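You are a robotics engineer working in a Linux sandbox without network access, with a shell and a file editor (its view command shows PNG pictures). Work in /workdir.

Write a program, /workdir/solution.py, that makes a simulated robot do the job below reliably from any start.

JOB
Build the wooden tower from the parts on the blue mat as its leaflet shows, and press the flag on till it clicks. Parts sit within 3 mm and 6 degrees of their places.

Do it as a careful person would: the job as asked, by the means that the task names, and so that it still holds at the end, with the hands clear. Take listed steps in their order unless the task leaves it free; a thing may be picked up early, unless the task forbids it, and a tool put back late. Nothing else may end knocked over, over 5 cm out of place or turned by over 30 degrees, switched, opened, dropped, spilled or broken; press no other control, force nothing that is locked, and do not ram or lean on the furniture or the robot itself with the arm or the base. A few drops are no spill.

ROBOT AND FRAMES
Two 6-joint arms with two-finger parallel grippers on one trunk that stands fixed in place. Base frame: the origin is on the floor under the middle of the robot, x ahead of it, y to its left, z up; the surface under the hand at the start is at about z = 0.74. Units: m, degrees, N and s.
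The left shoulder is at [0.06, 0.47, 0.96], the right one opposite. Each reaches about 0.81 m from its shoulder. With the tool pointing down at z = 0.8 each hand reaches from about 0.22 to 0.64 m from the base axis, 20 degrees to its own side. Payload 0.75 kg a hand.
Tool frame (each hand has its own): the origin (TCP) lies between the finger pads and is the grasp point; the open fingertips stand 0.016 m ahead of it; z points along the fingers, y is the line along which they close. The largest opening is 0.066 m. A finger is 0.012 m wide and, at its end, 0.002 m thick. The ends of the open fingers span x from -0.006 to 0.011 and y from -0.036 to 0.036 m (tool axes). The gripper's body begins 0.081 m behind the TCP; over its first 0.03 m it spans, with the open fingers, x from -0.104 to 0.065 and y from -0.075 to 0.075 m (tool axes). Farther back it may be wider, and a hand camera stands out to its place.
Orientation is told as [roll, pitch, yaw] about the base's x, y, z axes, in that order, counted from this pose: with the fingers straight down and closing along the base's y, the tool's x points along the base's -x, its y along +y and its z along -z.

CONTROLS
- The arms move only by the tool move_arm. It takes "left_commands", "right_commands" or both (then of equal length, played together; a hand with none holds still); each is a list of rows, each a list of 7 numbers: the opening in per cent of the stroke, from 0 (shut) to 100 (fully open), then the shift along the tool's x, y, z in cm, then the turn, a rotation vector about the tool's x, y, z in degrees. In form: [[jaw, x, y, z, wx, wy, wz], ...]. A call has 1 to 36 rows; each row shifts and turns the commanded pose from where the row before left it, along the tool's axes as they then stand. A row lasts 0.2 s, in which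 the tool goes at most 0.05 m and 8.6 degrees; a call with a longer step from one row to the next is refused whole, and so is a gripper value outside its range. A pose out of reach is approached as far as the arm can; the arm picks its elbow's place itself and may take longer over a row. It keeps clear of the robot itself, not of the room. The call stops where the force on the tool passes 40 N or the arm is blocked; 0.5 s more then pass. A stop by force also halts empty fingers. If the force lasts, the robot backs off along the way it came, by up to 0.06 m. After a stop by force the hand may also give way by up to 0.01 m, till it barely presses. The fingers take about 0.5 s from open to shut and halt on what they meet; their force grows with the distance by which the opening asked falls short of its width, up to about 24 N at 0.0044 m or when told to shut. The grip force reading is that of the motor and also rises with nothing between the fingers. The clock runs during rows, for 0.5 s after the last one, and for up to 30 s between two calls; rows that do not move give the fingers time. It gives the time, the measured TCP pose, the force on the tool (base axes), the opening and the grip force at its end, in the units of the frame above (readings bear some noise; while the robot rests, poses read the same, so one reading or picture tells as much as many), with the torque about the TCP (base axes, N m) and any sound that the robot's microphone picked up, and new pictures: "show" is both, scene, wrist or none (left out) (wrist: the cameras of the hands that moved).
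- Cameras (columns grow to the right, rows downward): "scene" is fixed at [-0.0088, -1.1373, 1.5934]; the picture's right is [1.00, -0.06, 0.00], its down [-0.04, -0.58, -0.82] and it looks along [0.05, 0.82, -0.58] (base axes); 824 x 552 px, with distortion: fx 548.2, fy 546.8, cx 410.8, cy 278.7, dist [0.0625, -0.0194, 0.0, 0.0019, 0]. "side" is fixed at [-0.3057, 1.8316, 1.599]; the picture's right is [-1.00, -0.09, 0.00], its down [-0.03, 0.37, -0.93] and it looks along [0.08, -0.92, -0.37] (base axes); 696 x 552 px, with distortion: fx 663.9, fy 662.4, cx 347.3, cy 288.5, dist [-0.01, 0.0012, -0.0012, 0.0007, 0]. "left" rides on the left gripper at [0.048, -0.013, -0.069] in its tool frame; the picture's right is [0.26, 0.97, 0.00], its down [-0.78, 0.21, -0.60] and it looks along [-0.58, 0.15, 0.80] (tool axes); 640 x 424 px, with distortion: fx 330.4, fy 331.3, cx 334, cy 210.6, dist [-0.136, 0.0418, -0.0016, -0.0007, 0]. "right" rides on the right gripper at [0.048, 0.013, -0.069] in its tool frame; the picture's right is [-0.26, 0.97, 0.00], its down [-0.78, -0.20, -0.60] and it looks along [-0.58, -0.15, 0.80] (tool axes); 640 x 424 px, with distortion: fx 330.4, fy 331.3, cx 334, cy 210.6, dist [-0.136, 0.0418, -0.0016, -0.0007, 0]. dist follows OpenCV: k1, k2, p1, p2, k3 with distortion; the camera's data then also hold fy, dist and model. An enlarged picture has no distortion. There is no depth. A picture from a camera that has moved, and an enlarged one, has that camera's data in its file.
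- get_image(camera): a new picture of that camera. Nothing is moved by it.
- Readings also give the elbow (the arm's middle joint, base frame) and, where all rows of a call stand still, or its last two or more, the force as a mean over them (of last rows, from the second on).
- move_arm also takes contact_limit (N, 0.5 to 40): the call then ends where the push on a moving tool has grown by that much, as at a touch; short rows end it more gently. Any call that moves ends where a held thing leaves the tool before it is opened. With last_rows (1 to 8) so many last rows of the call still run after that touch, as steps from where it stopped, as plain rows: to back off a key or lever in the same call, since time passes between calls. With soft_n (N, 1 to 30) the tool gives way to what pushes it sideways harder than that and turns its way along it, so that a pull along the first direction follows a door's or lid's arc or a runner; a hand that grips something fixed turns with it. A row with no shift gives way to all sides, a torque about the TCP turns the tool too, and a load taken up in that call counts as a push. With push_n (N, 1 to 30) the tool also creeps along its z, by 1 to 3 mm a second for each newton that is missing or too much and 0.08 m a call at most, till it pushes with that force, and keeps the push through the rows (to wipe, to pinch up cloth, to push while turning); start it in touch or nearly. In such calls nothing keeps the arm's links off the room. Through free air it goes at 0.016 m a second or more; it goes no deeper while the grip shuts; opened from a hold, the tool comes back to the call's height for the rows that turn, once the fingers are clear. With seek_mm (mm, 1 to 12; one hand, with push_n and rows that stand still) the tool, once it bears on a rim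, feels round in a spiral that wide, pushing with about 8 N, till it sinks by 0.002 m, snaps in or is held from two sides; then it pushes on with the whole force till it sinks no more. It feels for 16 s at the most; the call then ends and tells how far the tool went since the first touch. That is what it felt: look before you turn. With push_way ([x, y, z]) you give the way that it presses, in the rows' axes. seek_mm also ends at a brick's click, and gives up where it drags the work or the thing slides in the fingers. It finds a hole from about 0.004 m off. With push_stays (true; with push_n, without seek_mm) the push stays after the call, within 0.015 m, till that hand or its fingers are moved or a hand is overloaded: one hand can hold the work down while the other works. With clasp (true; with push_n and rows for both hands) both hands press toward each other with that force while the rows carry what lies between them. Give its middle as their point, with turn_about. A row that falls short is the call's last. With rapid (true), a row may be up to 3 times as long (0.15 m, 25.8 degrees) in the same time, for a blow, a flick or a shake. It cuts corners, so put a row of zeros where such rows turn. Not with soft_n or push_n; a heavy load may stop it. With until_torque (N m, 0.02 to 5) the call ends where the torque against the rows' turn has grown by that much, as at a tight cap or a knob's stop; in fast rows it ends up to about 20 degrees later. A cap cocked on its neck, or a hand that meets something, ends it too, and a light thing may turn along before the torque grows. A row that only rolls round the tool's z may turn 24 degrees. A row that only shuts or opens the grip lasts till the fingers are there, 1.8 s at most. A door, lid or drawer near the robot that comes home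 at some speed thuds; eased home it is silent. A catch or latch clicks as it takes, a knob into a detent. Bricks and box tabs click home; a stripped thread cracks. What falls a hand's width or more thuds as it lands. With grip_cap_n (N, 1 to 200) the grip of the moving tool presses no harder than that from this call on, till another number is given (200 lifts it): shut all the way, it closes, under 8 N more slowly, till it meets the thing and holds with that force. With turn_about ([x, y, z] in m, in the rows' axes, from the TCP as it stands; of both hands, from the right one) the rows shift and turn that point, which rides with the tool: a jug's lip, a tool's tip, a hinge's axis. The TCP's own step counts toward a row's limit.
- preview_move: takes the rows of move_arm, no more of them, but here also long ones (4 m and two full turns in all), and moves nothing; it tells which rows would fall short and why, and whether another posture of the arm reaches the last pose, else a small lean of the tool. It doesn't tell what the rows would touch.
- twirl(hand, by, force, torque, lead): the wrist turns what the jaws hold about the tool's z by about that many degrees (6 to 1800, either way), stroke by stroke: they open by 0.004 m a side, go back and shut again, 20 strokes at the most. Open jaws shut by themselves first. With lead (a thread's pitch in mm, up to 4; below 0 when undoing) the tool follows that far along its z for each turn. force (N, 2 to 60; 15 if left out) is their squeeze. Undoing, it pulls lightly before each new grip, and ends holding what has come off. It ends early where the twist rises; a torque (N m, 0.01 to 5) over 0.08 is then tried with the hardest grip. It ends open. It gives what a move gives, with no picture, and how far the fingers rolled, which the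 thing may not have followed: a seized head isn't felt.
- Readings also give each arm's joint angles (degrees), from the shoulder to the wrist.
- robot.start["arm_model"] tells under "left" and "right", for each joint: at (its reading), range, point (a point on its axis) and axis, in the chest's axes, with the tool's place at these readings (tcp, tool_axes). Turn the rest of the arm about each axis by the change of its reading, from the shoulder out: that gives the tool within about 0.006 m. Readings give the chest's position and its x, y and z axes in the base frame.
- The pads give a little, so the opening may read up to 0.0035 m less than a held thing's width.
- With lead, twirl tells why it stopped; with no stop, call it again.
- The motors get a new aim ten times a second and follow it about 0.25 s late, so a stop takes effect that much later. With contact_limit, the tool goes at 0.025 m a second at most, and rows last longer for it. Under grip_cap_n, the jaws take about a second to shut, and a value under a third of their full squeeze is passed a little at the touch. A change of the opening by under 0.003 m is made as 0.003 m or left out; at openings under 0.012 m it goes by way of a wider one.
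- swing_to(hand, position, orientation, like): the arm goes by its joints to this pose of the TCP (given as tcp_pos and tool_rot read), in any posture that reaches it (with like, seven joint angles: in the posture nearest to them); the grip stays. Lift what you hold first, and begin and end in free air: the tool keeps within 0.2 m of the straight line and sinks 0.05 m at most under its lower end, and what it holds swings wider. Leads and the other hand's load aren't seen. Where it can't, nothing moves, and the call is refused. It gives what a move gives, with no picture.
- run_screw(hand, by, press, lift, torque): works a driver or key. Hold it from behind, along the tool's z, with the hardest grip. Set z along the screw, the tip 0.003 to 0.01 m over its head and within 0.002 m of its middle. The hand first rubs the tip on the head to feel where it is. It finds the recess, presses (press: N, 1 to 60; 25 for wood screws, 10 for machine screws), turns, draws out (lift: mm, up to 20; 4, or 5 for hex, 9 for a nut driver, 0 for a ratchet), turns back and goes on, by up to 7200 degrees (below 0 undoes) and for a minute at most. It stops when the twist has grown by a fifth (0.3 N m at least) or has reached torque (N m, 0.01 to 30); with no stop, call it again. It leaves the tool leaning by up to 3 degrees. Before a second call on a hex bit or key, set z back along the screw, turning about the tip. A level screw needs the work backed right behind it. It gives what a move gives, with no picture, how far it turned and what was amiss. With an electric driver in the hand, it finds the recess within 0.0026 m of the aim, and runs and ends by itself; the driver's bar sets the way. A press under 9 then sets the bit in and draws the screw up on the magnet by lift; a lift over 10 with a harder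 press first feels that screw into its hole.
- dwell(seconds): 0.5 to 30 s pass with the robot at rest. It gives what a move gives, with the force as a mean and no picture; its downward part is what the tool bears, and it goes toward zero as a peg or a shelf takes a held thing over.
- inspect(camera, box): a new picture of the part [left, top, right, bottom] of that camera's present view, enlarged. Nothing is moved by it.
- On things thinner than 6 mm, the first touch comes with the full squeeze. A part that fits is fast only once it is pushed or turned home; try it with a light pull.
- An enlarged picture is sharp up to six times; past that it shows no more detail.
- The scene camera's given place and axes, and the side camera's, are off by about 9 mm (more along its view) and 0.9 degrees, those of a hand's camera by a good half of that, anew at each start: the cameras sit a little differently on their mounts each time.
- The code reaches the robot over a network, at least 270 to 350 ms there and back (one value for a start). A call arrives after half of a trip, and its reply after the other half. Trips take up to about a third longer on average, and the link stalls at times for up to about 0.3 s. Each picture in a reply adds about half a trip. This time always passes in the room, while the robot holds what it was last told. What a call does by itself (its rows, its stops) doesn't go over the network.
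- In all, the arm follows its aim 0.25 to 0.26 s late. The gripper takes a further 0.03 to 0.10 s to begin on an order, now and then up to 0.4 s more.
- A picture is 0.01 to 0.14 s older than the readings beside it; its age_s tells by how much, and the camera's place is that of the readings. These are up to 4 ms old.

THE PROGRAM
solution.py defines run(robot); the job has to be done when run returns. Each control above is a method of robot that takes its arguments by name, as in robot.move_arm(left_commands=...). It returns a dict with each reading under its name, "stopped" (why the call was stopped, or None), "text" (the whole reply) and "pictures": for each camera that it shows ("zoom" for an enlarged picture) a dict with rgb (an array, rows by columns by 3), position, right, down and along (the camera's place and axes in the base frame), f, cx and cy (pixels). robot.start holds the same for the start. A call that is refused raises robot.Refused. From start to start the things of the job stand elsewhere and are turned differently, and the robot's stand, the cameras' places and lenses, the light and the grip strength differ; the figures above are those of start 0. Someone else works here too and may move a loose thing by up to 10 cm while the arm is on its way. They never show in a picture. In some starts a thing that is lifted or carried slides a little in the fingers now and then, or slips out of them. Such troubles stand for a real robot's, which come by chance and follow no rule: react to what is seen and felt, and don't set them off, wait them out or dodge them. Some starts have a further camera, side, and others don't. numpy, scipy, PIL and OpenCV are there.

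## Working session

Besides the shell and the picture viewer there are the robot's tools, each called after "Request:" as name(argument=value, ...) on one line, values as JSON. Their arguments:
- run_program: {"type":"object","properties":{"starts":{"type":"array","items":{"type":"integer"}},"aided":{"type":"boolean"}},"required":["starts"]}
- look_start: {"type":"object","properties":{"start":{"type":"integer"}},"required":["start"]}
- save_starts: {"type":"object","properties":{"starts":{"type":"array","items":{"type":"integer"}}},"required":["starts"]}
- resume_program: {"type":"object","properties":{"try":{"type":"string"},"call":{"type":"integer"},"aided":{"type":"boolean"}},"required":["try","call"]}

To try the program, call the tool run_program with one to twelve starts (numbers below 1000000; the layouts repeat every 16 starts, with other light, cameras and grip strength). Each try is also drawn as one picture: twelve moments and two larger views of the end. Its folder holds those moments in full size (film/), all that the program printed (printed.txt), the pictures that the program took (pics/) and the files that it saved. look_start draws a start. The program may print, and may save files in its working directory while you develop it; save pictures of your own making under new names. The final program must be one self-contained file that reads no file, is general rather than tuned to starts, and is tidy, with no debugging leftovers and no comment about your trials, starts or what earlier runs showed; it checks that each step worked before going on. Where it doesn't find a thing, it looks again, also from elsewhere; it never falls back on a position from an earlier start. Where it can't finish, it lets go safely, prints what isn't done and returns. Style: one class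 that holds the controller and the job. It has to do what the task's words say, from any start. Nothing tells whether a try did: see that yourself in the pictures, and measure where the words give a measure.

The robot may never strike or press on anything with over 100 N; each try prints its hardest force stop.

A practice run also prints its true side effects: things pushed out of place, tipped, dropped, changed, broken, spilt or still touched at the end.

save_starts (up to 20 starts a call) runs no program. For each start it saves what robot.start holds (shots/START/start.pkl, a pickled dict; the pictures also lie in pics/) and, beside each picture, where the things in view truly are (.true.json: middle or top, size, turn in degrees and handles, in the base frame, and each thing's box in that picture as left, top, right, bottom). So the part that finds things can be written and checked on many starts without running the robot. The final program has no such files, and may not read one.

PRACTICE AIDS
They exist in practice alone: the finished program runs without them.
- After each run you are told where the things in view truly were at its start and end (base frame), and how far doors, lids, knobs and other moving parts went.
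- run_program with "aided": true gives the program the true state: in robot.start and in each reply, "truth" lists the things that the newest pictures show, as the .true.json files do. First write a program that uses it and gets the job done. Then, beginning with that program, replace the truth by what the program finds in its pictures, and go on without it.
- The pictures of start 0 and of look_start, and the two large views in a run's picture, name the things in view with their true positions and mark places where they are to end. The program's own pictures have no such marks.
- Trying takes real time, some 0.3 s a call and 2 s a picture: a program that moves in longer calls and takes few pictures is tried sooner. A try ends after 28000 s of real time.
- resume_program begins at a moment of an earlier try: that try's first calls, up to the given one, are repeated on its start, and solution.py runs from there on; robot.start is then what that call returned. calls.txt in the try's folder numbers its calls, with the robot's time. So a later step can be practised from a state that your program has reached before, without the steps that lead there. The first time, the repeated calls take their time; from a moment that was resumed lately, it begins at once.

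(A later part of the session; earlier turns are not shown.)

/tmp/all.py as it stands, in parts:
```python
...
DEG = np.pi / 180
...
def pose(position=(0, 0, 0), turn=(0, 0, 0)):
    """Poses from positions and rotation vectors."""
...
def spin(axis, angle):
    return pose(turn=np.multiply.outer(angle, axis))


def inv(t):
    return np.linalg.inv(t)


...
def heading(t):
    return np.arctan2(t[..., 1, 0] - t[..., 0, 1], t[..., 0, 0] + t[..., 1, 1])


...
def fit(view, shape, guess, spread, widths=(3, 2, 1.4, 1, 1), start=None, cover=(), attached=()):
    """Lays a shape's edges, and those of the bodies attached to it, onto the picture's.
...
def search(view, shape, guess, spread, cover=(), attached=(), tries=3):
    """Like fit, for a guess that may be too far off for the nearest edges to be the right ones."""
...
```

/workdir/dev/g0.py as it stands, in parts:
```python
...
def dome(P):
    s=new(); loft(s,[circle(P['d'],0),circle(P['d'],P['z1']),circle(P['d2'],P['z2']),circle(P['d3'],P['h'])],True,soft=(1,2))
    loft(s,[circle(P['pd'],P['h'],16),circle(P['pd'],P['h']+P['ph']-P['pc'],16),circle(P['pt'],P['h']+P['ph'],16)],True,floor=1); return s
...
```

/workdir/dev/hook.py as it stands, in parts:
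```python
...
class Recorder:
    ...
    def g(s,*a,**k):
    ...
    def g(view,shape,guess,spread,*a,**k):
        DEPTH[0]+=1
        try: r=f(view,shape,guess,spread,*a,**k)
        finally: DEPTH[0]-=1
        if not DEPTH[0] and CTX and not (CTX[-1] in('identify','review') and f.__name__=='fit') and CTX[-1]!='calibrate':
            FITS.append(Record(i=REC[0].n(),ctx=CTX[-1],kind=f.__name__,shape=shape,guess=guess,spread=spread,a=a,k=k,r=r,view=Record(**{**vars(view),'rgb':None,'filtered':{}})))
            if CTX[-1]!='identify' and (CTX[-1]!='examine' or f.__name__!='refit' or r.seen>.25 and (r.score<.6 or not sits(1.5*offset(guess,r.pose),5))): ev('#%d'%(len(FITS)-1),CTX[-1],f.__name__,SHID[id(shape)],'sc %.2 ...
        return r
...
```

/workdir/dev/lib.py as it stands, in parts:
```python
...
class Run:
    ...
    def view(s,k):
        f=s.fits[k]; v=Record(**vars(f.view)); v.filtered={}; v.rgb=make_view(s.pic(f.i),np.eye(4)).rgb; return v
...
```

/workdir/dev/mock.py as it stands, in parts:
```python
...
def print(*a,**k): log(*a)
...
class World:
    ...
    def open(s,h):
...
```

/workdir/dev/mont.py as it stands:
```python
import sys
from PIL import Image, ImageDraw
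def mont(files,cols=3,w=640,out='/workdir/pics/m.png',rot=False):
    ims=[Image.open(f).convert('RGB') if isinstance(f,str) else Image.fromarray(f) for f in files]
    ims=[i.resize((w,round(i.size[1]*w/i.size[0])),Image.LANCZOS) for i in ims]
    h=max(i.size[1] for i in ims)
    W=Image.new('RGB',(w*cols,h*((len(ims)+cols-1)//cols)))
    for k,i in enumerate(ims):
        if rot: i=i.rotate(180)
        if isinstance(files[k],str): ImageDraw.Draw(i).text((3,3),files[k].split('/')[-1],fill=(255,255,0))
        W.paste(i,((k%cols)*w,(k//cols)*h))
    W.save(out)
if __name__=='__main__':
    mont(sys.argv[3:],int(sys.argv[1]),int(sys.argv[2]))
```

```bash
cd /workdir; sed -n 151,400p src/i_job.py; cat src/z_run.py
```

```text
            if self.settle(arm, tool((depth + 4) * Z), arm.in_hand[:3, 3], [0.7, 0.7, 2.5]) > 4:
                break
            self.stroke(arm, tool(middle + (depth - 3.5) * Z), 3.8)
            if goes_in(slack):
                return True
            levels = place()[2] - np.linspace(0.5, push, len(turns))
            helix = np.r_[np.c_[radius * np.cos(turns), radius * np.sin(turns), levels], [(levels[-1] - 1) * Z]]
            self.follow(arm, self.reachable(arm, tool(middle + helix)))
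            if goes_in(slack):
                return True
            middle = np.clip(middle - 0.6 * place() * [1, 1, 0], -2, 2)
        return False

    def leave_seated(self, arm):
        """Lets go of a part in its seat. The tower is checked if that seems amiss, or if a step is complete."""
        part, at = arm.held, self.tool(arm) @ arm.in_hand
        part.seat = arm.seat
        self.let_go(arm)
        found = self.close_look(arm, part, at, [2, 2, 2, 0.03, 0.03, 0.03])
        complete = all(other.seat is not None for other in self.parts if other.name == part.name)
        self.audit_due = complete or found.score < 0.55 or not sits(offset(self.base.pose @ part.seat, found.pose), 5)

    def seat(self, arm, step, seats):
        """Puts the held part into the handiest of the seats."""
        part = arm.held
        for _ in range(3):
            choice = self.handiest(arm, self.base.pose @ seats)
            if choice is None:
                raise RuntimeError(f"the {part.name} cannot be seated as it is held")
            arm.seat = seats[choice]
            goal = self.sight(arm, step, arm.seat)
            if self.handiest(arm, goal[None]) is None:
                continue
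            home = self.insert(arm, step, goal) and self.check_held(arm)
            if self.clicked or home and sits(offset(goal, self.tool(arm) @ arm.in_hand), step.depth):
                return self.leave_seated(arm)
            lowest = pose((goal - self.tool(arm) @ arm.in_hand)[2, 3] * Z) @ self.tool(arm)
            for height in (4, 20):
                self.stroke(arm, self.way_in(step, arm.seat, height) @ lowest, 5)
        raise RuntimeError(f"the {part.name} does not go in")

    def put_aside(self, arm):
        """Frees the hand after a setback."""
        part = arm.held
        if self.clicked:
            return self.leave_seated(arm)
        if part is self.base:
            return self.release(arm)
        part.failures += 1
        self.grip(arm, 0)
        for at in (np.eye(4), arm.taken_from, POINTING_DOWN @ arm.in_hand):
            stops = self.stops(part, [grounded(part.shape, at)])
            choice = self.handiest(arm, stops)
            if choice is not None:
                return self.set_down(arm, stops[choice])
        raise LookupError(f"there is no room for the {part.name}")

    def press(self, arm):
        """Presses the fingertips straight down, harder and harder, till something clicks or gives way."""
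        start, sideways = self.tool(arm), np.zeros(3)
        for force in range(4, 64, 4):
            miss = offset(self.tool(arm), start, PAD)
            if self.clicked or miss[2] > 8 or self.reading[arm.hand + "_wrist_force"][2] > HARDEST_PRESS:
                break
            slope, sideways = jacobian(arm.hand, arm.q), sideways + 0.6 * miss[:3] * [1, 1, 0]
            push = sideways - force * Z
            strain = slope.T @ np.r_[push, np.cross(start[:3, :3] @ PAD, push)] / STIFFNESS
            q = self.joints(arm, pose(-miss[2] * Z) @ start)
            self.send(arm, [self.aims(arm, q, np.tanh(strain / (0.2 * DEG))) + strain] * 3)
        self.follow(arm, [arm.q])

    def press_flag(self):
        """Pinches the flag's pole square to its cloth, with the fingertips on its foot, and presses it home."""
        flag, self.audit_due = self.parts[-1], True
        at = self.base.pose @ flag.seat
        costs = varied(self.effort(self.room(flag, 2), at @ PRESSES.tools, PRESSES.openings), self.setbacks)
        if np.isinf(costs.min()):
            raise LookupError("the flag cannot be reached")
        hand, k = np.unravel_index(costs.argmin(), costs.shape)
        arm, pinch = self.arms[HANDS[hand]], PRESSES.tools[k]
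        arm.jaw = 30
        self.anchor(arm)
        self.travel(arm, at @ pinch @ pose(-STAND_OFF * Z))
        found = self.close_look(arm, flag, at, [3, 3, 2, 0.015, 0.015, 0.05])
        if found.score < 0.55:
            raise RuntimeError("the flag is not where it was")
        at[:3, 3] = found.pose[:3, 3]
        self.stroke(arm, at @ pinch @ pose(-12 * Z))
        if self.settle(arm, at @ pinch, PAD, [1, 1, 1.3]) > 4:
            self.stroke(arm, at @ pinch @ pose(-STAND_OFF * Z))
            raise RuntimeError("the fingers do not get to the flag")
        self.grip(arm, 0)
        self.press(arm)
        self.let_go(arm, 30)
        if not self.clicked:
            raise RuntimeError("the flag does not click")

    # ------------------------------------------------------------ the job

    def prepare(self):
        """Calibrates the arms, and finds the base, the parts and the mat."""
        for arm in self.arms.values():
            self.anchor(arm)
            arm.parked = False
        self.calibrate()
        self.survey(WIDE_STATIONS, 450, -0.25, LAID_OUT)
        self.survey(CLOSE_STATIONS, 380, 0.3, LAID_OUT)
        self.find_missing()
        self.map_mat()

    def move_away(self, part, reserved=False):
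        """Carries a part that is in the way to a free place."""
        plan = self.plan_carry([part], self.stops(part, onward_rests(part.name, part.pose), reserved))
        self.pick(plan)
        self.set_down(plan.arm, plan.goal)

    def build_on(self, step, parts):
        """Carries one of the parts to a free seat of the step, or to a stop on the way."""
        taken = [part.seat[:3, 3] for part in self.built()]
        turns = SHAPES[step.name].alike if len(step.seats) > 1 else QUARTER_TURNS
        seats = np.concatenate([seat @ turns for seat in step.seats if not any(np.allclose(seat[:3, 3], at) for at in taken)])
        plan = self.plan_carry(parts, self.base.pose @ seats, HOLE_YAWS if step.name == "dome" else ())
        self.pick(plan)
        if not plan.last:
            return self.set_down(plan.arm, plan.goal)
        if step.name == "dome":
            self.find_hole(plan.arm)
        self.seat(plan.arm, step, seats)

    def carry_on(self):
        """Makes the next carry: clears the tower, brings the base within reach, or follows the leaflet."""
        step = next(step for step in LEAFLET if any(part.name == step.name and part.seat is None for part in self.parts))
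        self.site = self.choose_site() if self.site is None else self.site
        off_site = len(self.built()) < 8 and (abs(offset(self.base.pose, self.site)) > [15, 15, 15, 0.15, 0.15, 0.15]).any()
        topmost, due = self.perched()[:1], [part for part in self.loose() if part.name == step.name]
        if topmost and (off_site or topmost[0].name != step.name):
            self.move_away(topmost[0])
        elif off_site:
            swept, in_the_way = self.corridor(self.site)
            self.move_away(in_the_way[0], swept) if in_the_way else self.slide_base()
        elif due:
            self.build_on(step, topmost or due)
        else:
            self.find_missing(thorough=True)
            if not any(part.name == step.name for part in self.loose()):
                raise LookupError(f"a {step.name} is nowhere to be seen")

    def advance(self):
        """Does the one thing that is due next. Tells whether there was any."""
        holder = next((arm for arm in self.arms.values() if arm.held), None)
        if holder:
            self.put_aside(holder)
        elif self.mat is None:
            self.prepare()
        elif self.base_lost:
            self.find_base()
        elif self.audit_due and self.built():
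            self.audit()
        elif self.clicked:
            return False
        elif self.search_due:
            self.find_missing()
        elif len(self.built()) == len(self.parts):
            self.press_flag()
        else:
            self.carry_on()
        return True

    def build(self):
        for _ in range(MOST_ACTIONS):
            try:
                if not self.advance():
                    return
            except (RuntimeError, self.robot.Refused) as setback:
                print("Setback:", setback)
                self.setbacks, self.audit_due = self.setbacks + 1, True
                if self.setbacks > MOST_SETBACKS:
                    raise

    def clear_hands(self):
        """Sets down what is still held, and parks both arms."""
        for arm in self.arms.values():
            for action in (self.put_aside, self.let_go, self.park):
                try:
                    if arm.held or action == self.park and not arm.parked:
                        action(arm)
                except Exception as trouble:
                    print(f"While clearing the {arm.hand} hand:", trouble)

    def work(self):
        """Does the job. Where it cannot be finished, lets go safely and tells what is left."""
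        try:
            self.build()
        except Exception as trouble:
            print("Stopped:", trouble)
        self.clear_hands()
        left = [part.name for part in self.parts if part.seat is None]
        print("Not in the tower: " + ", ".join(left) if left else "The tower is built and the flag has clicked home.")


def run(robot):
    TowerBuilder(robot).work()
```

```bash
cd /workdir; awk 'length>120{n++} END{print n}' src/*.py; for m in black yapf autopep8 pyflakes pycodestyle flake8 ruff; do python3 -c "import $m" 2>/dev/null && echo have $m; done; grep -n "does not go in" runs/026_start68/ev.txt; cat runs/026_start68/printed.txt | head -20; cat dev/ev.sh; python3 --version
```

```text
37
739:729 1733s  RAISE RuntimeError('the dome does not go in')
Setback: the dome does not go in
The tower is built and the flag has clicked home.
real 2869 s, 845 calls
#!/bin/bash
# ev.sh DIR FROM TO
awk -v a=$2 -v b=$3 '$1>=a && $1<=b' /workdir/runs/$1/ev.txt | sed -E 's/\[ +/[/g; s/ +/ /g; s/\. /.0 /g; s/\.\]/.0]/g; s/ [0-9]+s / /' | cut -c1-140
Python 3.13.15
```

```bash
cd /workdir; grep -n '.\{121,\}' src/*.py | cut -c1-260
```

```text
src/b_shapes.py:178:    "cabin": make_shape(loft(square(25.85, 0), square(25.85, 11.9)), peg(7.1, 11.9, 7.2, 1.2), socket(8.2), spacing=1.5),
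src/b_shapes.py:182:    "flag": make_shape(loft(circle(14, 0), circle(14, 10.3), circle(2.1, 13.4), smooth=(2,)), cloth(1.2, 19.4, 23.4, 35.8),
src/c_vision.py:11:        lens, ideal = (np.array([[focal, 0, middle[0]], [0, fy, middle[1]], [0, 0, 1]]) for fy in (picture["fy"], focal))
src/c_vision.py:21:    return Record(**{**vars(view), "camera": camera, "eye": camera[:3, 3], "cover": [(s, by @ t) for s, t in view.cover]})
src/c_vision.py:116:    astray = np.where(printed, abs(xx * b * b - 2 * xy * a * b + yy * a * a) + abs((yy - xx) * a * b + xy * (a * a - b * b)),
src/c_vision.py:243:        scores = [rate(view, edge_points(view, [(shape, pose(centre) @ turn)]), spots[inside] - centre, int(pitch * scale) | 1)
src/d_plan.py:28:SPREADING = np.outer(np.repeat([-0.5, 0.5, 0], [len(FINGER_POINTS) // 2] * 2 + [len(HAND_POINTS) - len(FINGER_POINTS)]), Y)
src/d_plan.py:140:            rows, columns = (slice(max(c.min() - int(margin) - 1, 0), c.max() + int(margin) + 2) for c in cells(apply(at, solid)))
src/d_plan.py:142:            x, y = np.indices(patch.shape)[..., None] + (MAP_CORNER + [rows.start, columns.start] + 0.5)[:, None, None, None]
src/d_plan.py:144:            levels = (margin - planes[:, 3] - x * planes[:, 0] - y * planes[:, 1]) / np.where(upward, planes[:, 2] + 2e-6, planes[:, 2])
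src/d_plan.py:158:    return cv2.remap(mask.astype(np.uint8), project(view, spots)[0].astype("f4").reshape(*MAP_SIZE, 2), None, cv2.INTER_NEAREST) > 0
src/e_ctrl.py:14:LEAFLET = [Record(name=name, seats=QUARTER_TURNS[:count] @ pose(seat), below=below, depth=depth) for name, count, seat, below, depth in (
src/e_ctrl.py:55:        self.arms = {hand: Record(hand=hand, error=np.zeros(6), jaw=FULL_OPENING, held=None, parked=True) for hand in HANDS}
src/f_look.py:17:        rays = np.concatenate([(local[:, :2] + side * margin) / local[:, 2:].clip(20) for side in (-1, 1)]).clip(-1.1, 1.1)
src/f_look.py:99:            for k, (distance, yaw, tilt) in enumerate([(0, 0, 0), (330, -45, 10), (250, -70, 25), (250, 0, 5), (280, 30, 25), (260, -40, -10)]):
src/f_look.py:108:                    sightings.append(Record(hand=arm.hand, q=arm.q, base=found.pose, seen=inv(self.tool(arm)) @ found.pose,
src/g_find.py:48:        levels = cv2.dilate(height_map([body for body in self.tower() if body[0].radius > 70], TABLE, 0), np.ones((21, 21)))
src/g_find.py:50:        for name, shape, rests in [(name, SHAPES[name], rests) for name in sorted(names) for rests in disorder.rests(name)]:
src/g_find.py:51:            for at in candidates(view, shape, rests, target, reach, lambda spots: levels[cells(spots)], 6 + 12 // len(names)):
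src/g_find.py:53:                if found.score > 0.48 and found.seen > 0.55 and found.pose[0, 3] > NEAR_EDGE and wooden(view, shape, found.pose):
src/g_find.py:103:                        for at in [before] + candidates(view, shape, RESTS["base"][:1], middle, 150, lambda spots: TABLE, 8)]
src/g_find.py:106:                    self.base.pose = level(min(found.pose @ QUARTER_TURNS, key=lambda at: abs(heading(at @ inv(before)))))
src/g_find.py:116:        view = self.zoom(arm, np.concatenate([apply(self.base.pose @ part.seat, part.shape.corners) for part in parts]), 10)
src/h_plan.py:15:        return Record(hard=np.maximum(height_map(loose, TABLE + margin - 1, margin + 1.5), height_map(tower, 0, margin)),
src/h_plan.py:26:            q = self.joints(arm, np.array([tools[able], tools[able] @ pose(-STAND_OFF * Z), pose(40 * Z) @ tools[able]]))
src/h_plan.py:32:            depth = np.max([intrusion(room.hard, points - back * tools[able, None, :3, 2]) for back in (0, 12, 24, 36)], 0)
src/h_plan.py:89:                    best = Record(part=part, arm=self.arms[HANDS[hand]], grasp=grasps.tools[k], square_on=grasps.square_on[k],
src/i_job.py:13:            self.check(arm, part, [3, 3, 2, 0.012, 0.012, 0.05] if before[2, 2] > 0.999 else [3, 3, 2, 0.04, 0.04, 0.05])
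src/i_job.py:78:        tools = pose(dome[:3, 3]) @ spin(Z, swing) @ spin(X, -side * pitch) @ spin(Z, twist) @ POINTING_DOWN @ pose(-ahead)
src/i_job.py:80:        self.travel(other, best(other, tools, unit(dome[:3, 3] - (tools @ other.mount)[:, :3, 3]) @ dome[:3, 2]), alone=False)
src/i_job.py:100:        shifts = np.r_[[0 * Z], [spin(Z, turn)[:3, 0] * reach for reach in (25, 50, 90) for turn in np.arange(0, 360, 45) * DEG]]
src/i_job.py:104:            clear = joint_room(self.joints(arm, tool)) > 2 * DEG and intrusion(heights, apply(way, self.carried(arm))).max() < 0
src/i_job.py:113:        below = [(part.shape, part.seat) for part in self.built() if part.name == step.below] or [(self.base.shape, np.eye(4))]
src/i_job.py:125:        found = search(view, shape, guess, [1.2, 1.2, 0.5, 0.005, 0.005, 0.02], cover, [(s, inv(first) @ at) for s, at in below[1:]])
src/i_job.py:271:        seats = np.concatenate([seat @ turns for seat in step.seats if not any(np.allclose(seat[:3, 3], at) for at in taken)])
src/i_job.py:282:        step = next(step for step in LEAFLET if any(part.name == step.name and part.seat is None for part in self.parts))
src/i_job.py:284:        off_site = len(self.built()) < 8 and (abs(offset(self.base.pose, self.site)) > [15, 15, 15, 0.15, 0.15, 0.15]).any()
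```

```bash
cd /workdir; dev/ev.sh 026_start68 690 790
```

```text
690 mv miss [1.3 -2.0 0.3 -0.0 -0.1 -0.2] F [-6.6, -15.9, -5.6] w 17.8
691 mv miss [0.9 -1.2 0.5 0.0 -0.0 -0.2] F [-6.1, -17.0, -5.1] w 17.8
692 mv miss [0.3 -0.8 0.4 0.1 0.0 -0.0 ] F [-4.5, -12.1, -3.7] w 17.8
693 mv miss [1.1 -0.2 4.3 0.0 -0.2 -0.1] F [6.4, 14.3, 4.7] w 17.8
694 mv miss [0.4 0.1 1.6 0.1 -0.5 -0.1] F [8.2, 17.7, 5.0] w 17.8
695 mv miss [-0.6 -0.7 -1.1 -0.2 0.1 -0.1] F [-6.1, -13.7, -3.9] w 17.8
696 mv miss [-0.1 0.2 -0.0 -0.1 0.1 0.0 ] F [-6.9, -17.0, -6.1] w 17.8
697 mv miss [0.5 0.1 2.4 -0.3 -0.2 -0.1] F [8.4, 18.4, 3.7] w 17.8
698 mv miss [1.1 0.8 1.9 0.2 -0.4 0.2] F [6.8, 17.3, 4.6] w 17.8
699 mv miss [0.1 -0.0 -1.0 -0.1 -0.3 0.2] F [-6.4, -16.5, -5.7] w 17.8
700 mv miss [-0.1 -0.1 2.9 0.3 -0.2 0.0 ] F [4.0, 6.9, 0.3] w 17.8
701 mv miss [0.6 -0.2 4.3 0.2 -0.6 0.0 ] F [7.5, 16.1, 4.7] w 17.8
701 -> False
703 sight right dome [0.0 0.0 254.0] y90.0
705 #473 check_held refit dome sc 0.76 seen 0.94 [-0.0 -0.0 0.0 -0.1 0.1 0.0 ]
705 #474 sight search base sc 0.82 seen 0.08 [0.2 -0.4 -0.8 0.2 0.6 1.0 ]
705 #475 sight search cabin sc 0.83 seen 1.00 [0.2 0.0 -0.2 -0.1 0.2 0.1]
705 -> [363.8 43.8 993.0 ] y93.5
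705 insert right dome [363.8 43.8 993.0 ] y93.5
706 mv miss [0.3 1.0 0.2 -0.2 -0.1 -0.3] F [6.8, 20.6, 4.8] w 17.8
707 mv miss [-0.1 0.1 1.6 -0.1 0.0 0.1] F [6.9, 19.7, 2.8] w 17.8
708 mv miss [0.5 0.5 0.2 -0.1 -0.0 0.2] F [7.0, 19.2, 4.1] w 17.8
709 mv miss [1.2 0.4 3.3 0.2 -0.3 0.2] F [7.2, 17.6, 5.0] w 17.8
710 mv miss [1.5 0.0 3.0 0.2 -0.4 0.1] F [6.1, 12.9, 3.4] w 17.8
711 mv miss [1.0 -0.5 -0.7 -0.2 -0.2 0.1] F [-6.3, -17.3, -5.1] w 17.8
712 mv miss [-0.3 0.2 1.2 0.0 0.2 0.1] F [0.1, -0.2, -4.3] w 17.8
713 mv miss [1.5 0.0 2.7 0.1 -0.3 0.0 ] F [8.2, 17.5, 4.3] w 17.8
714 mv miss [0.3 0.1 3.7 -0.1 -0.2 -0.0 ] F [4.2, 10.5, 2.4] w 17.8
715 mv miss [1.1 -0.2 0.2 0.1 -0.1 -0.0 ] F [-7.3, -16.9, -5.1] w 17.8
716 mv miss [0.2 -0.6 5.7 0.2 -0.0 -0.4] F [-4.9, -13.2, -5.7] w 17.8
717 mv miss [0.0 -0.8 -0.6 -0.2 0.0 -0.0 ] F [1.0, 4.4, 4.1] w 17.8
718 mv miss [0.9 -0.8 2.9 -0.1 -0.4 -0.1] F [7.9, 17.2, 4.6] w 17.8
719 mv miss [1.0 -0.0 3.4 0.2 -0.2 -0.2] F [7.5, 18.0, 5.2] w 17.8
720 mv miss [-0.1 -0.3 0.6 -0.1 -0.0 0.2] F [-6.7, -16.1, -5.4] w 17.8
721 mv miss [0.9 -0.2 2.9 -0.3 -0.3 0.0 ] F [7.7, 18.6, 5.3] w 17.8
722 mv miss [1.9 0.6 3.3 -0.2 -0.3 0.1] F [7.3, 18.2, 5.3] w 17.8
723 mv miss [1.1 0.3 3.0 0.1 -0.3 -0.3] F [-2.1, -4.5, -5.6] w 17.8
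724 mv miss [0.6 0.6 3.1 0.2 -0.2 -0.3] F [4.7, 12.5, 2.6] w 17.8
725 mv miss [-0.2 0.7 2.5 0.2 0.1 -0.2] F [5.3, 17.1, 3.1] w 17.8
726 mv miss [1.2 0.1 2.8 0.2 -0.3 0.1] F [7.6, 17.4, 5.4] w 17.8
727 mv miss [1.3 0.2 4.2 -0.0 -0.4 -0.1] F [7.4, 16.2, 4.7] w 17.8
727 -> False
729 RAISE RuntimeError('the dome does not go in')
729 CHECKPOINT 35 built 18 missing []
729 put_aside right
730 set_down right [340.0 -200.0 740.0] y0.0
732 mv miss [0.9 -2.7 -0.6 -0.4 0.1 -0.1] F [-0.3, -1.5, 3.2] w 17.8
733 #476 check_held refit dome sc 0.74 seen 0.94 [0.0 0.0 -0.2 0.3 -0.5 0.1]
734 mv miss [-0.7 0.0 0.4 -0.1 -0.1 0.1] F [1.9, 0.5, 2.7] w 17.8
735 mv miss [0.2 -0.1 2.7 -0.2 -0.2 0.1] F [-8.4, -8.4, 9.5] w 17.8
735 release right
737 mv miss [0.2 -0.5 1.2 -0.0 0.1 0.1] F [-0.3, -0.5, -5.6] w 28.8
738 #477 check search dome sc 0.77 seen 1.00 [-0.1 -0.1 -0.0 -0.7 -0.1 -0.3]
738 CHECKPOINT 36 built 18 missing []
738 audit
741 #478 examine search base sc 0.73 seen 0.78 [2.2 -1.6 -0.5 0.3 0.3 -2.1]
744 #494 examine search base sc 0.73 seen 0.76 [2.5 -2.0 -0.3 -0.2 0.3 -2.2]
747 #510 examine search base sc 0.76 seen 0.45 [1.8 -1.0 -1.0 0.6 0.0 -1.9]
750 #515 examine search base sc 0.76 seen 0.44 [2.4 -1.3 -2.1 -0.3 0.3 -1.8]
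750 CHECKPOINT 37 built 18 missing []
750 pick right dome at [337.0 -198.0] tilt 31 effort 4.6
750 anchor right
751 -> 
752 mv miss [0.1 1.2 0.2 -0.1 0.1 0.2] F [0.9, 2.1, 3.5] w 28.8
753 #520 check search dome sc 0.80 seen 1.00 [0.4 0.1 0.8 -0.4 -0.6 0.3]
754 mv miss [0.4 -0.3 1.0 0.1 -0.2 -0.0 ] F [0.7, 2.4, 4.1] w 28.8
755 mv miss [0.5 -1.5 0.7 0.0 -0.1 0.2] F [-2.2, -3.0, 2.6] w 28.8
756 mv miss [-0.6 -1.2 0.3 -0.1 -0.1 0.4] F [-3.0, -5.5, 2.4] w 28.8
757 find_hole right
760 #521 find_hole search dome sc 0.51 seen 1.00 [-0.3 0.9 3.1 2.4 -3.4 1.5]
760 #522 find_hole fit dome sc 0.85 seen 1.00 [0.0 0.8 0.3 -0.5 18.6 3.9]
760 #523 find_hole fit dome sc 0.64 seen 1.00 [0.1 1.1 0.2 0.8 0.3 0.3]
760 #524 find_hole fit dome sc 0.60 seen 1.00 [0.0 1.1 0.2 0.7 0.5 -0.0 ]
760 #525 find_hole fit dome sc 0.85 seen 1.00 [-0.0 0.8 0.4 0.2 -22.6 -5.5]
760 #526 find_hole fit dome sc 0.85 seen 1.00 [0.0 0.9 0.5 -0.6 -8.8 -2.2]
760 #527 find_hole fit dome sc 0.86 seen 1.00 [0.1 0.9 0.3 -0.1 4.8 1.2]
761 seat right dome 
761 sight right dome [0.0 0.0 254.0] y90.0
763 #528 check_held refit dome sc 0.70 seen 0.92 [0.2 -1.4 0.0 -0.3 0.3 -0.0 ]
763 #529 sight search base sc 0.81 seen 0.09 [2.6 -1.2 -0.4 -0.1 0.1 -0.8]
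763 #530 sight search cabin sc 0.82 seen 1.00 [-0.1 -0.0 0.0 -0.1 0.2 -0.0 ]
763 -> [364.2 43.7 993.6] y92.7
763 insert right dome [364.2 43.7 993.6] y92.7
764 mv miss [-0.4 0.9 -2.4 -0.3 -0.1 0.2] F [4.6, 5.1, 4.6] w 17.8
765 mv miss [-0.3 -1.0 0.0 -0.5 -0.2 -0.0 ] F [8.0, 17.5, 3.0] w 17.8
766 mv miss [-0.1 -0.6 1.3 -0.2 -0.1 -0.1] F [6.2, 16.0, 4.0] w 17.8
767 mv miss [1.0 -1.3 1.8 -0.4 -0.2 -0.2] F [6.1, 15.7, 3.7] w 17.8
768 mv miss [-0.0 -0.9 -0.6 -0.3 -0.1 -0.0 ] F [6.2, 12.1, 1.0] w 17.8
769 mv miss [0.4 0.1 2.5 0.3 -0.3 0.0 ] F [6.0, 11.4, 6.9] w 17.8
769 -> True
770 #531 check_held refit dome sc 0.65 seen 0.71 [-0.4 -0.1 0.2 0.1 0.3 -0.3]
770 leave_seated right
773 #532 leave_seated search dome sc 0.77 seen 0.81 [-0.4 -0.9 0.1 0.1 -0.0 0.3]
773 CHECKPOINT 38 built 19 missing []
773 audit
776 #533 examine search base sc 0.73 seen 0.77 [0.1 -0.7 -0.2 0.2 0.3 -1.4]
779 #549 examine search base sc 0.73 seen 0.76 [-0.6 -0.6 -0.5 -0.2 0.4 -1.4]
782 #565 examine search base sc 0.76 seen 0.44 [-1.4 0.6 -0.3 0.5 0.2 -1.2]
785 #571 examine search base sc 0.75 seen 0.44 [-0.9 -0.0 -1.9 -0.2 0.5 -1.1]
785 CHECKPOINT 39 built 19 missing []
785 pick left flag at [504.0 238.0] tilt 30 effort 7.5
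785 anchor left
786 -> 
787 mv miss [-0.3 0.9 0.0 -0.1 0.1 -0.1] F [6.9, 1.7, 2.9] w 65.8
788 mv miss [-2.0 -0.2 -0.1 0.1 0.1 -0.0 ] F [-8.5, 6.4, 1.5] w 24.0
789 #577 check search flag sc 0.80 seen 0.96 [0.3 1.9 1.4 -0.4 0.9 0.1]
790 mv miss [0.0 0.2 0.1 0.1 -0.2 -0.1] F [14.4, -11.0, -5.4] w 24.0
```

```bash
cd /workdir; dev/ev.sh 026_start68 620 690 | grep -v " mv miss"; for d in runs/026_start*; do echo $d $(grep -c "insert .* dome" $d/ev.txt) $(awk '/insert .* dome/{f=1;n=0} f&&/ mv /{n++} f&&/-> (True|False)/{printf "%s:%d ", $NF, n; f=0}' $d/ev.txt); done
```

```text
620 #415 check_held refit cabin sc 0.81 seen 1.00 [0.4 0.1 -0.5 -0.0 0.4 -0.5]
620 leave_seated right
623 #416 leave_seated search cabin sc 0.79 seen 1.00 [-0.4 0.1 -2.0 0.1 1.7 -0.2]
623 CHECKPOINT 33 built 18 missing []
623 audit
626 #417 examine search base sc 0.73 seen 0.78 [-0.2 0.4 -0.3 0.2 0.3 0.1]
629 #433 examine search base sc 0.73 seen 0.79 [-0.2 -0.3 -0.7 -0.3 0.4 0.0 ]
632 #449 examine search base sc 0.77 seen 0.43 [-0.1 0.7 -2.2 0.2 0.2 0.2]
635 #454 examine search base sc 0.76 seen 0.44 [0.5 0.0 -2.3 -0.7 0.2 0.2]
635 CHECKPOINT 34 built 18 missing []
635 pick right dome at [338.0 -213.0] tilt 31 effort 4.5
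635 anchor right
636 -> 
638 #459 check search dome sc 0.77 seen 1.00 [1.6 0.7 0.7 -0.2 -0.3 -0.1]
641 find_hole right
644 #460 find_hole search dome sc 0.42 seen 0.99 [-0.5 -4.3 1.5 0.9 0.9 -0.5]
644 #461 find_hole fit dome sc 0.15 seen 1.00 [-1.4 -0.0 1.1 0.3 1.4 0.5]
644 #462 find_hole fit dome sc 0.20 seen 1.00 [-2.4 2.2 -0.7 -0.6 3.7 1.2]
644 #463 find_hole fit dome sc 0.20 seen 1.00 [-1.9 0.3 -1.2 -1.2 6.3 0.7]
644 #464 find_hole fit dome sc 0.10 seen 1.00 [0.1 1.3 -1.1 -0.6 -4.9 -0.0 ]
644 #465 find_hole fit dome sc 0.62 seen 1.00 [1.1 4.6 3.4 0.4 -1.2 -0.2]
644 #466 find_hole fit dome sc 0.12 seen 1.00 [-0.3 0.6 0.3 0.1 0.7 0.0 ]
645 seat right dome 
645 sight right dome [0.0 0.0 254.0] y90.0
647 #467 check_held refit dome sc 0.75 seen 0.94 [0.2 0.7 -0.2 0.0 0.5 0.0 ]
647 #468 sight search base sc 0.79 seen 0.08 [-0.2 2.2 -0.8 -0.1 0.1 0.5]
647 #469 sight search cabin sc 0.82 seen 1.00 [-0.1 -0.0 0.1 -0.0 0.3 0.1]
647 -> [363.6 44.8 993.2] y91.6
647 insert right dome [363.6 44.8 993.2] y91.6
672 -> False
674 sight right dome [0.0 0.0 254.0] y90.0
676 #470 check_held refit dome sc 0.76 seen 0.94 [-0.0 0.0 0.0 -0.1 0.2 0.1]
676 #471 sight search base sc 0.81 seen 0.08 [-2.1 0.4 -0.6 0.3 0.6 0.8]
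676 #472 sight search cabin sc 0.82 seen 1.00 [0.3 0.0 -0.2 -0.1 0.2 0.0 ]
676 -> [363.8 43.5 993.2] y92.5
676 insert right dome [363.8 43.5 993.2] y92.5
runs/026_start64 1 True:5
runs/026_start65 1 True:6
runs/026_start66 1 True:5
runs/026_start67 1 True:7
runs/026_start68 4 False:25 False:25 False:22 True:6
runs/026_start69 1 True:5
runs/026_start70 1 True:5
runs/026_start71 1 True:5
runs/026_start72 1 True:8
runs/026_start73 1 True:10
runs/026_start74 1 True:5
runs/026_start75 1 True:8
```

```bash
cd /workdir; cat dev/lib.py; cat dev/hook.py; cat dev/show.py; cat dev/sub.py
```

```text
import sys,glob,pickle,json,time,os,io,zlib,base64
sys.path.insert(0,'/workdir/dev')
_all='/tmp/all%d.py'%os.getpid() if os.environ.get('PAR') else '/tmp/all.py'
open(_all,'w').write(''.join(open(_f).read() for _f in sorted(glob.glob('/workdir/src/[a-z]_*.py')))); exec(compile(open(_all).read(),_all,'exec'))
from mont import mont
np.set_printoptions(precision=2,suppress=True,linewidth=200)
U=np.array([1,1,1,1/DEG,1/DEG,1/DEG])
ALLSH={**SHAPES,'f-1':FINGERS[-1],'f1':FINGERS[1]}; SHID={id(v):k for k,v in ALLSH.items()}
class Upk(pickle.Unpickler):
    def persistent_load(s,k): return ALLSH[k]
def loads(b): return Upk(io.BytesIO(b)).load()
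def draw(v,bodies,img=None,k=1,cover=(),col=None):
    img=cv2.resize(v.rgb,None,fx=k,fy=k,interpolation=cv2.INTER_CUBIC).clip(0,255).astype('u1') if img is None else img
    e=edge_points(v,list(bodies),list(cover))
    for p,a,K in zip((e.pixels+.5)*k-.5,e.normal,e.printed):
        t=np.array([a[1],-a[0]])*1.5
        cv2.line(img,tuple(((p-t)*16).astype(int)),tuple(((p+t)*16).astype(int)),col or [(0,255,255),(255,0,0)][int(K)],1,cv2.LINE_AA,4)
    return img
def campose(p):
    T=np.eye(4); T[:3,:3]=Rotation.from_matrix(np.c_[p['right'],p['down'],p['along']]).as_matrix(); T[:3,3]=np.array(p['position'])*1000; return T
def rdir(run):
    run=str(run)
    if os.path.isdir(run): return run
    n,_,s=run.partition('.'); return sorted(glob.glob('/workdir/runs/%03d_*%s'%(int(n),'start'+s if s else '')))[0]
def load(run,decode=True):
    L=pickle.load(open(rdir(run)+'/log.pkl','rb'))
    for n,kw,r in L:
        for p in r['pictures'].values():
            if decode: p['rgb']=cv2.imdecode(p['rgb'],1)
    return L
class Dummy:
    class Refused(Exception): pass
    def __init__(s,L): s.start=L[0][2]
class Run:
    def __init__(s,run):
        s.dir=rdir(run); s.L=load(run,False); vars(s).update(loads(open(s.dir+'/dbg.pkl','rb').read()))
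    def call(s,i): return s.L[i-s.first]
    def pic(s,i):
        p=dict(list(s.call(i)[2]['pictures'].values())[0]); p['rgb']=cv2.imdecode(p['rgb'],1); return p
    def view(s,k):
        f=s.fits[k]; v=Record(**vars(f.view)); v.filtered={}; v.rgb=make_view(s.pic(f.i),np.eye(4)).rgb; return v
    def parts(s,k):
        f=s.fits[k]; names=['cover','attached','tries'] if f.kind=='search' else ['disturbed','cover','enough'] if f.kind=='refit' else ['widths','start','cover','attached']
        kw={**dict(zip(names,f.a)),**f.k}; return f,kw
    def show(s,k,z=1,at=None):
        f,kw=s.parts(k); v=s.view(k); at=f.r.pose if at is None else at
        im=draw(v,[(f.shape,at)]+[(sh,at@t) for sh,t in kw.get('attached',())],k=z,cover=v.cover+list(kw.get('cover',())))
        cv2.putText(im,'#%d c%d %s %.2f'%(k,f.i,f.ctx,f.r.score),(5,20),0,.6,(255,255,0),2); return im
    def builder(s,k):
        b=TowerBuilder.__new__(TowerBuilder); vars(b).update(loads(zlib.decompress(s.check[k][1]))); b.robot=Dummy(s.L); return b
def shots(L):
    out=[]; last=None
    for i,(n,kw,r) in enumerate(L):
        if 'left_tcp_pos' in r: last=r
        if n in('get_image','inspect') and kw['camera'] in HANDS:
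            h=kw['camera']; out.append(Record(i=i,hand=h,q=read_joints(last,h),opening=last[h+'_width']*1000,pic=list(r['pictures'].values())[0],r=last))
    return out
class Halt(Exception): pass
class Replay:
    class Refused(Exception): pass
    def __init__(s,L,stop=10**9): s.L=L; s.start=L[0][2]; s.i=0; s.stop=stop
    def __getattr__(s,name):
        def call(**kw):
            s.i+=1
            if s.i>=s.stop: raise Halt
            assert s.L[s.i][0]==name,(s.i,name,s.L[s.i][0]); return s.L[s.i][2]
        return call
def calibrated(run):
    L=load(run); b=TowerBuilder(Replay(L))
    for a in b.arms.values(): b.anchor(a); a.parked=False
    b.calibrate(); return b,L
def scatter(x,y,c=None,xl=None,yl=None,title='',W=440,H=330,size=None):
    x,y=np.asarray(x,float),np.asarray(y,float); xl=xl or (x.min(),x.max()); yl=yl or (y.min(),y.max()); im=np.full((H,W,3),255,'u1')
    f=lambda a,b:(int((a-xl[0])/(xl[1]-xl[0])*(W-1)),int((yl[1]-b)/(yl[1]-yl[0])*(H-1)))
    def ticks(l):
        s=10**np.floor(np.log10((l[1]-l[0])/3)); s*=[1,2,5][int(((l[1]-l[0])/s>8))+int((l[1]-l[0])/s>16)]; return np.arange(np.ceil(l[0]/s),l[1]/s)*s
    for t in ticks(xl): cv2.line(im,f(t,yl[0]),f(t,yl[1]),(215,)*3); cv2.putText(im,'%g'%round(t,3),(f(t,0)[0],H-4),0,.35,(0,0,0))
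    for t in ticks(yl): cv2.line(im,f(xl[0],t),f(xl[1],t),(215,)*3); cv2.putText(im,'%g'%round(t,3),(2,f(0,t)[1]),0,.35,(0,0,0))
    for k,(a,b) in enumerate(zip(x,y)): cv2.circle(im,f(a,b),2 if size is None else int(size[k]),[(0,0,220),(220,0,0),(0,150,0),(0,0,0)][int(c[k]) if c is not None else 0],-1)
    cv2.putText(im,title,(40,14),0,.45,(0,0,0)); return im

import pickle, time, io, zlib, base64, traceback
np.set_printoptions(precision=2,suppress=True,linewidth=200)
U=np.array([1,1,1,1/DEG,1/DEG,1/DEG])
ALLSH={**SHAPES,'f-1':FINGERS[-1],'f1':FINGERS[1]}; SHID={id(v):k for k,v in ALLSH.items()}
class Pk(pickle.Pickler):
    def persistent_id(s,o): return SHID.get(id(o))
class Upk(pickle.Unpickler):
    def persistent_load(s,k): return ALLSH[k]
def dumps(o): f=io.BytesIO(); Pk(f).dump(o); return f.getvalue()
def loads(b): return Upk(io.BytesIO(b)).load()
class Recorder:
    def __init__(s,robot,first=0): s.r=robot; s.start=robot.start; s.Refused=robot.Refused; s.log=[('start',{},s.slim(robot.start))]; s.t0=time.time(); s.first=first; s.time=0
    def slim(s,r):
        r=dict(r); r['pictures']={k:{**p,'rgb':cv2.imencode('.png',np.ascontiguousarray(p['rgb']))[1]} for k,p in (r.get('pictures') or {}).items()}; return r
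    def __getattr__(s,name):
        def call(**kw):
            r=getattr(s.r,name)(**kw); s.log.append((name,kw,s.slim(r))); s.time=r.get('time',s.time)
            snd=[l for l in r['text'].split('\n') if any(w in l for w in('click','sound','thud','crack','heard'))]
            if snd or r['stopped']: ev('!!',snd,r['stopped'])
            return r
        return call
    def n(s): return len(s.log)-1+s.first
MOVES=[]; FITS=[]; CHECK=[]; EV=[]; CTX=[]; REC=[None]
def ev(*a): EV.append('%d %.0fs %s%s'%(REC[0].n(),REC[0].time,' '*len(CTX),' '.join(map(str,a))))
def brief(a):
    if isinstance(a,Record):
        if hasattr(a,'grasp'): t=a.part.pose@a.grasp if a.part.pose is not None else a.grasp; return '%s %s at %s tilt %.0f effort %.1f%s'%(a.arm.hand,a.part.name,t[:2,3].round(),np.degrees(np.arccos(-t[2,2].clip(-1,1))),a.effort,'' if a.last else ' ->stop')
        return getattr(a,'name',None) or getattr(a,'hand','')
    if isinstance(a,np.ndarray) and a.shape==(4,4): return '%s y%.1f'%(a[:3,3].round(1),heading(a)/DEG)
    return a if isinstance(a,(bool,np.bool_,int,float,str)) else ''
def wrap(name,loud=True):
    f=getattr(TowerBuilder,name)
    def g(s,*a,**k):
        if loud: ev(name,*[brief(x) for x in a])
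        CTX.append(name)
        try: r=f(s,*a,**k)
        except Exception as e:
            if not hasattr(e,'told'): ev('RAISE',repr(e)); e.told=1
            raise
        finally: CTX.pop()
        if loud and r is not None and name not in QUIET_RESULT: ev(' ->',brief(r))
        return r
    setattr(TowerBuilder,name,g)
QUIET_RESULT=('first_sight',)
for _n in 'calibrate find_missing find_base pick release set_down slide_base find_hole sight press press_flag insert seat put_aside audit leave_seated move_away anchor'.split():
    if hasattr(TowerBuilder,_n): wrap(_n)
for _n in 'identify check check_held review examine find_faults'.split(): wrap(_n,False)
DEPTH=[0]
def wrapfit(f):
    def g(view,shape,guess,spread,*a,**k):
        DEPTH[0]+=1
        try: r=f(view,shape,guess,spread,*a,**k)
        finally: DEPTH[0]-=1
        if not DEPTH[0] and CTX and not (CTX[-1] in('identify','review') and f.__name__=='fit') and CTX[-1]!='calibrate':
            FITS.append(Record(i=REC[0].n(),ctx=CTX[-1],kind=f.__name__,shape=shape,guess=guess,spread=spread,a=a,k=k,r=r,view=Record(**{**vars(view),'rgb':None,'filtered':{}})))
            if CTX[-1]!='identify' and (CTX[-1]!='examine' or f.__name__!='refit' or r.seen>.25 and (r.score<.6 or not sits(1.5*offset(guess,r.pose),5))): ev('#%d'%(len(FITS)-1),CTX[-1],f.__name__,SHID[id(shape)],'sc %.2f seen %.2f'%(r.score,r.seen),(offset(guess,r.pose,shape.centre)*U).round(1))
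        return r
    return g
search,fit,refit=wrapfit(search),wrapfit(fit),wrapfit(refit)
_follow=TowerBuilder.follow
def follow_(s,arm,path,*a,**k):
    q0=arm.q; ok=_follow(s,arm,path,*a,**k); MOVES.append((arm.hand,q0,np.array(path),arm.aim.copy(),arm.q.copy(),REC[0].n()))
    if CTX and CTX[-1] in('insert','pick','press_flag','set_down','release','slide_base'):
        ev('  mv miss',(offset(forward(arm.hand,path[-1]+arm.error),s.tool(arm),PAD)*U).round(1),'F',s.reading[arm.hand+'_wrist_force'],'w %.1f'%arm.opening)
    return ok
TowerBuilder.follow=follow_
_play=TowerBuilder.play
def play_(s,arm,rows):
    r=_play(s,arm,rows)
    if r: ev('!! stop',r,[l for l in s.reading['text'].split('\n') if 'reach' in l])
    if CTX and CTX[-1]=='press': ev('  pad',apply(s.tool(arm),PAD[None])[0].round(1),'F',s.reading[arm.hand+'_wrist_force'],'w %.1f'%arm.opening)
    return r
TowerBuilder.play=play_
_advance=TowerBuilder.advance
def state(s):
    d={k:v for k,v in vars(s).items() if k not in('robot','reading')}; return zlib.compress(dumps(d),1)
def advance_(s):
    for a in s.arms.values():
        if hasattr(a,'lens'): a.lens.rgb=None
    CHECK.append((REC[0].n(),state(s))); ev('CHECKPOINT %d built %d missing %s'%(len(CHECK)-1,len(s.built()),[p.name for p in s.missing()] if s.mat is not None else '')); return _advance(s)
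TowerBuilder.advance=advance_
RESUME=None
def main(robot): TowerBuilder(robot).work()
def run(robot):
    rec=REC[0]=Recorder(robot)
    if RESUME:
        rec.first,st,pics=pickle.loads(base64.b64decode(RESUME)); rec.start={**robot.start,'pictures':pics}
        def prepare(s): vars(s).update(loads(zlib.decompress(st)))
        TowerBuilder.prepare=prepare
        _note=TowerBuilder.note
        TowerBuilder.note=lambda s,r: _note(s,r) if 'left_tcp_pos' in r else None
    try: main(rec)
    except Exception: ev(traceback.format_exc()); print(traceback.format_exc()[-600:])
    finally:
        pickle.dump(rec.log,open('log.pkl','wb')); open('dbg.pkl','wb').write(dumps(dict(moves=MOVES,fits=FITS,check=CHECK,first=rec.first))); open('ev.txt','w').write('\n'.join(EV)+'\n')
        print('real %.0f s, %d calls'%(time.time()-rec.t0,len(rec.log)))
# show.py RUN COLS W ids...   (N = fit overlay, rN = raw picture of fit N, cN = picture of call N)
exec(open('/workdir/dev/lib.py').read())
R=Run(sys.argv[1])
mont([R.pic(int(a[1:]))['rgb'] if a[0]=='c' else R.view(int(a[1:])).rgb.clip(0,255).astype('u1') if a[0]=='r' else R.show(int(a)) for a in sys.argv[4:]],int(sys.argv[2]),int(sys.argv[3]))
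def sub(p,*pairs):
    p='/workdir/src/'+p if '/' not in p else p
    s=open(p).read()
    for a,b in pairs:
        assert a in s,(p,a); s=s.replace(a,b)
    open(p,'w').write(s)
```

```bash
cd /workdir; cat > dev/t_hole.py <<'EOF'
exec(open('/workdir/dev/lib.py').read())
def hole_new(view, shape, dome, fingers):
    found = search(view, shape, dome, [6, 6, 6, 0.02, 0.02, 0.02], attached=fingers, tries=8)
    s0=found.score; out=[]
    for _ in range(2):
        cover = [(digit, pose(found.pose[:3, 3] - dome[:3, 3]) @ dome @ at) for digit, at in fingers]
        fits = [fit(view, shape, found.pose @ spin(Z, yaw), [4, 4, 4, 0.1, 0.1, 0.1], (4, 3, 2, 1.4, 1, 1), cover=cover) for yaw in np.arange(-45, 45, 15) * DEG]
        found = max(fits, key=lambda f: f.score)
        out.append((round(float(found.score),2), round(float((heading(inv(dome)@found.pose)/DEG)%90),1)))
    return round(float(s0),2),out
for d in sys.argv[1:]:
    R=Run(d)
    for k,f in enumerate(R.fits):
        if f.ctx=='find_hole' and f.kind=='search':
            fs=R.fits[k+1:k+7]; b=max(fs,key=lambda g:g.r.score)
            print(d[-11:],k,'old %.2f %.2f %.1f'%(f.r.score,b.r.score,(heading(inv(f.guess)@b.r.pose)/DEG)%90),'new',*hole_new(R.view(k),f.shape,f.guess,f.k['attached']),flush=True)
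EOF
nproc; time (ls -d runs/02[256]_start* | PAR=1 xargs -P 4 -n 9 python3 dev/t_hole.py 2>&1 | sort)
```

```text
2
022_start32 475 old 0.38 0.86 40.7 new 0.38 [(0.86, 40.7), (0.86, 41.3)]
022_start33 546 old 0.55 0.85 45.2 new 0.55 [(0.85, 45.2), (0.84, 44.3)]
022_start34 451 old 0.55 0.86 27.2 new 0.55 [(0.86, 27.2), (0.86, 27.1)]
022_start35 500 old 0.55 0.85 75.1 new 0.55 [(0.85, 75.1), (0.85, 75.0)]
022_start36 509 old 0.54 0.81 42.2 new 0.54 [(0.81, 42.2), (0.81, 42.0)]
022_start37 459 old 0.48 0.86 7.7 new 0.47 [(0.86, 7.7), (0.86, 7.2)]
022_start40 562 old 0.46 0.86 58.0 new 0.46 [(0.86, 58.0), (0.86, 57.8)]
022_start41 468 old 0.38 0.84 33.3 new 0.38 [(0.84, 33.3), (0.84, 33.5)]
022_start41 669 old 0.59 0.79 88.7 new 0.59 [(0.79, 88.7), (0.83, 88.6)]
022_start43 456 old 0.54 0.85 0.1 new 0.54 [(0.85, 0.1), (0.85, 0.2)]
022_start47 472 old 0.51 0.86 0.5 new 0.51 [(0.86, 0.5), (0.86, 0.4)]
025_start49 463 old 0.48 0.86 77.6 new 0.48 [(0.85, 77.6), (0.85, 77.8)]
025_start50 427 old 0.49 0.86 58.2 new 0.49 [(0.86, 58.2), (0.86, 58.1)]
025_start54 484 old 0.56 0.87 28.0 new 0.56 [(0.87, 28.0), (0.87, 27.9)]
025_start57 473 old 0.50 0.85 41.3 new 0.5 [(0.85, 41.3), (0.85, 41.0)]
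025_start58 462 old 0.43 0.86 32.4 new 0.43 [(0.86, 32.4), (0.86, 32.5)]
025_start59 530 old 0.47 0.85 58.3 new 0.47 [(0.85, 58.4), (0.85, 58.3)]
025_start60 1151 old 0.39 0.87 0.7 new 0.4 [(0.87, 0.7), (0.87, 0.8)]
025_start60 555 old 0.53 0.85 44.8 new 0.53 [(0.85, 44.8), (0.85, 44.9)]
025_start61 510 old 0.41 0.86 84.2 new 0.41 [(0.86, 84.2), (0.86, 83.9)]
025_start61 567 old 0.56 0.86 3.9 new 0.56 [(0.86, 3.9), (0.86, 4.3)]
025_start62 456 old 0.51 0.85 80.1 new 0.51 [(0.85, 80.1), (0.85, 80.4)]
025_start63 477 old 0.44 0.26 1.3 new 0.44 [(0.25, 1.4), (0.24, 1.9)]
025_start63 529 old 0.47 0.84 61.6 new 0.47 [(0.84, 61.6), (0.83, 60.8)]
026_start64 472 old 0.51 0.87 12.6 new 0.51 [(0.87, 12.6), (0.87, 12.4)]
026_start65 464 old 0.44 0.86 72.5 new 0.44 [(0.86, 72.5), (0.86, 72.3)]
026_start66 475 old 0.57 0.86 87.6 new 0.57 [(0.86, 87.6), (0.86, 88.4)]
026_start67 447 old 0.56 0.86 73.8 new 0.56 [(0.86, 73.8), (0.86, 73.8)]
026_start68 460 old 0.42 0.62 15.3 new 0.42 [(0.62, 15.3), (0.85, 43.0)]
026_start68 521 old 0.51 0.86 28.2 new 0.51 [(0.86, 28.2), (0.86, 27.9)]
026_start69 444 old 0.52 0.86 35.8 new 0.52 [(0.86, 35.8), (0.86, 36.1)]
026_start70 459 old 0.55 0.85 27.0 new 0.55 [(0.85, 27.1), (0.85, 26.9)]
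026_start71 452 old 0.52 0.83 48.0 new 0.52 [(0.83, 48.0), (0.84, 51.4)]
026_start72 494 old 0.48 0.85 59.9 new 0.49 [(0.85, 59.9), (0.85, 60.6)]
026_start73 445 old 0.46 0.83 9.4 new 0.46 [(0.83, 9.4), (0.84, 9.0)]
026_start74 565 old 0.52 0.86 33.3 new 0.52 [(0.86, 33.3), (0.86, 33.3)]
026_start75 435 old 0.52 0.84 30.5 new 0.52 [(0.84, 30.5), (0.84, 30.6)]
real	0m26.117s
user	0m45.595s
sys	0m3.853s
```

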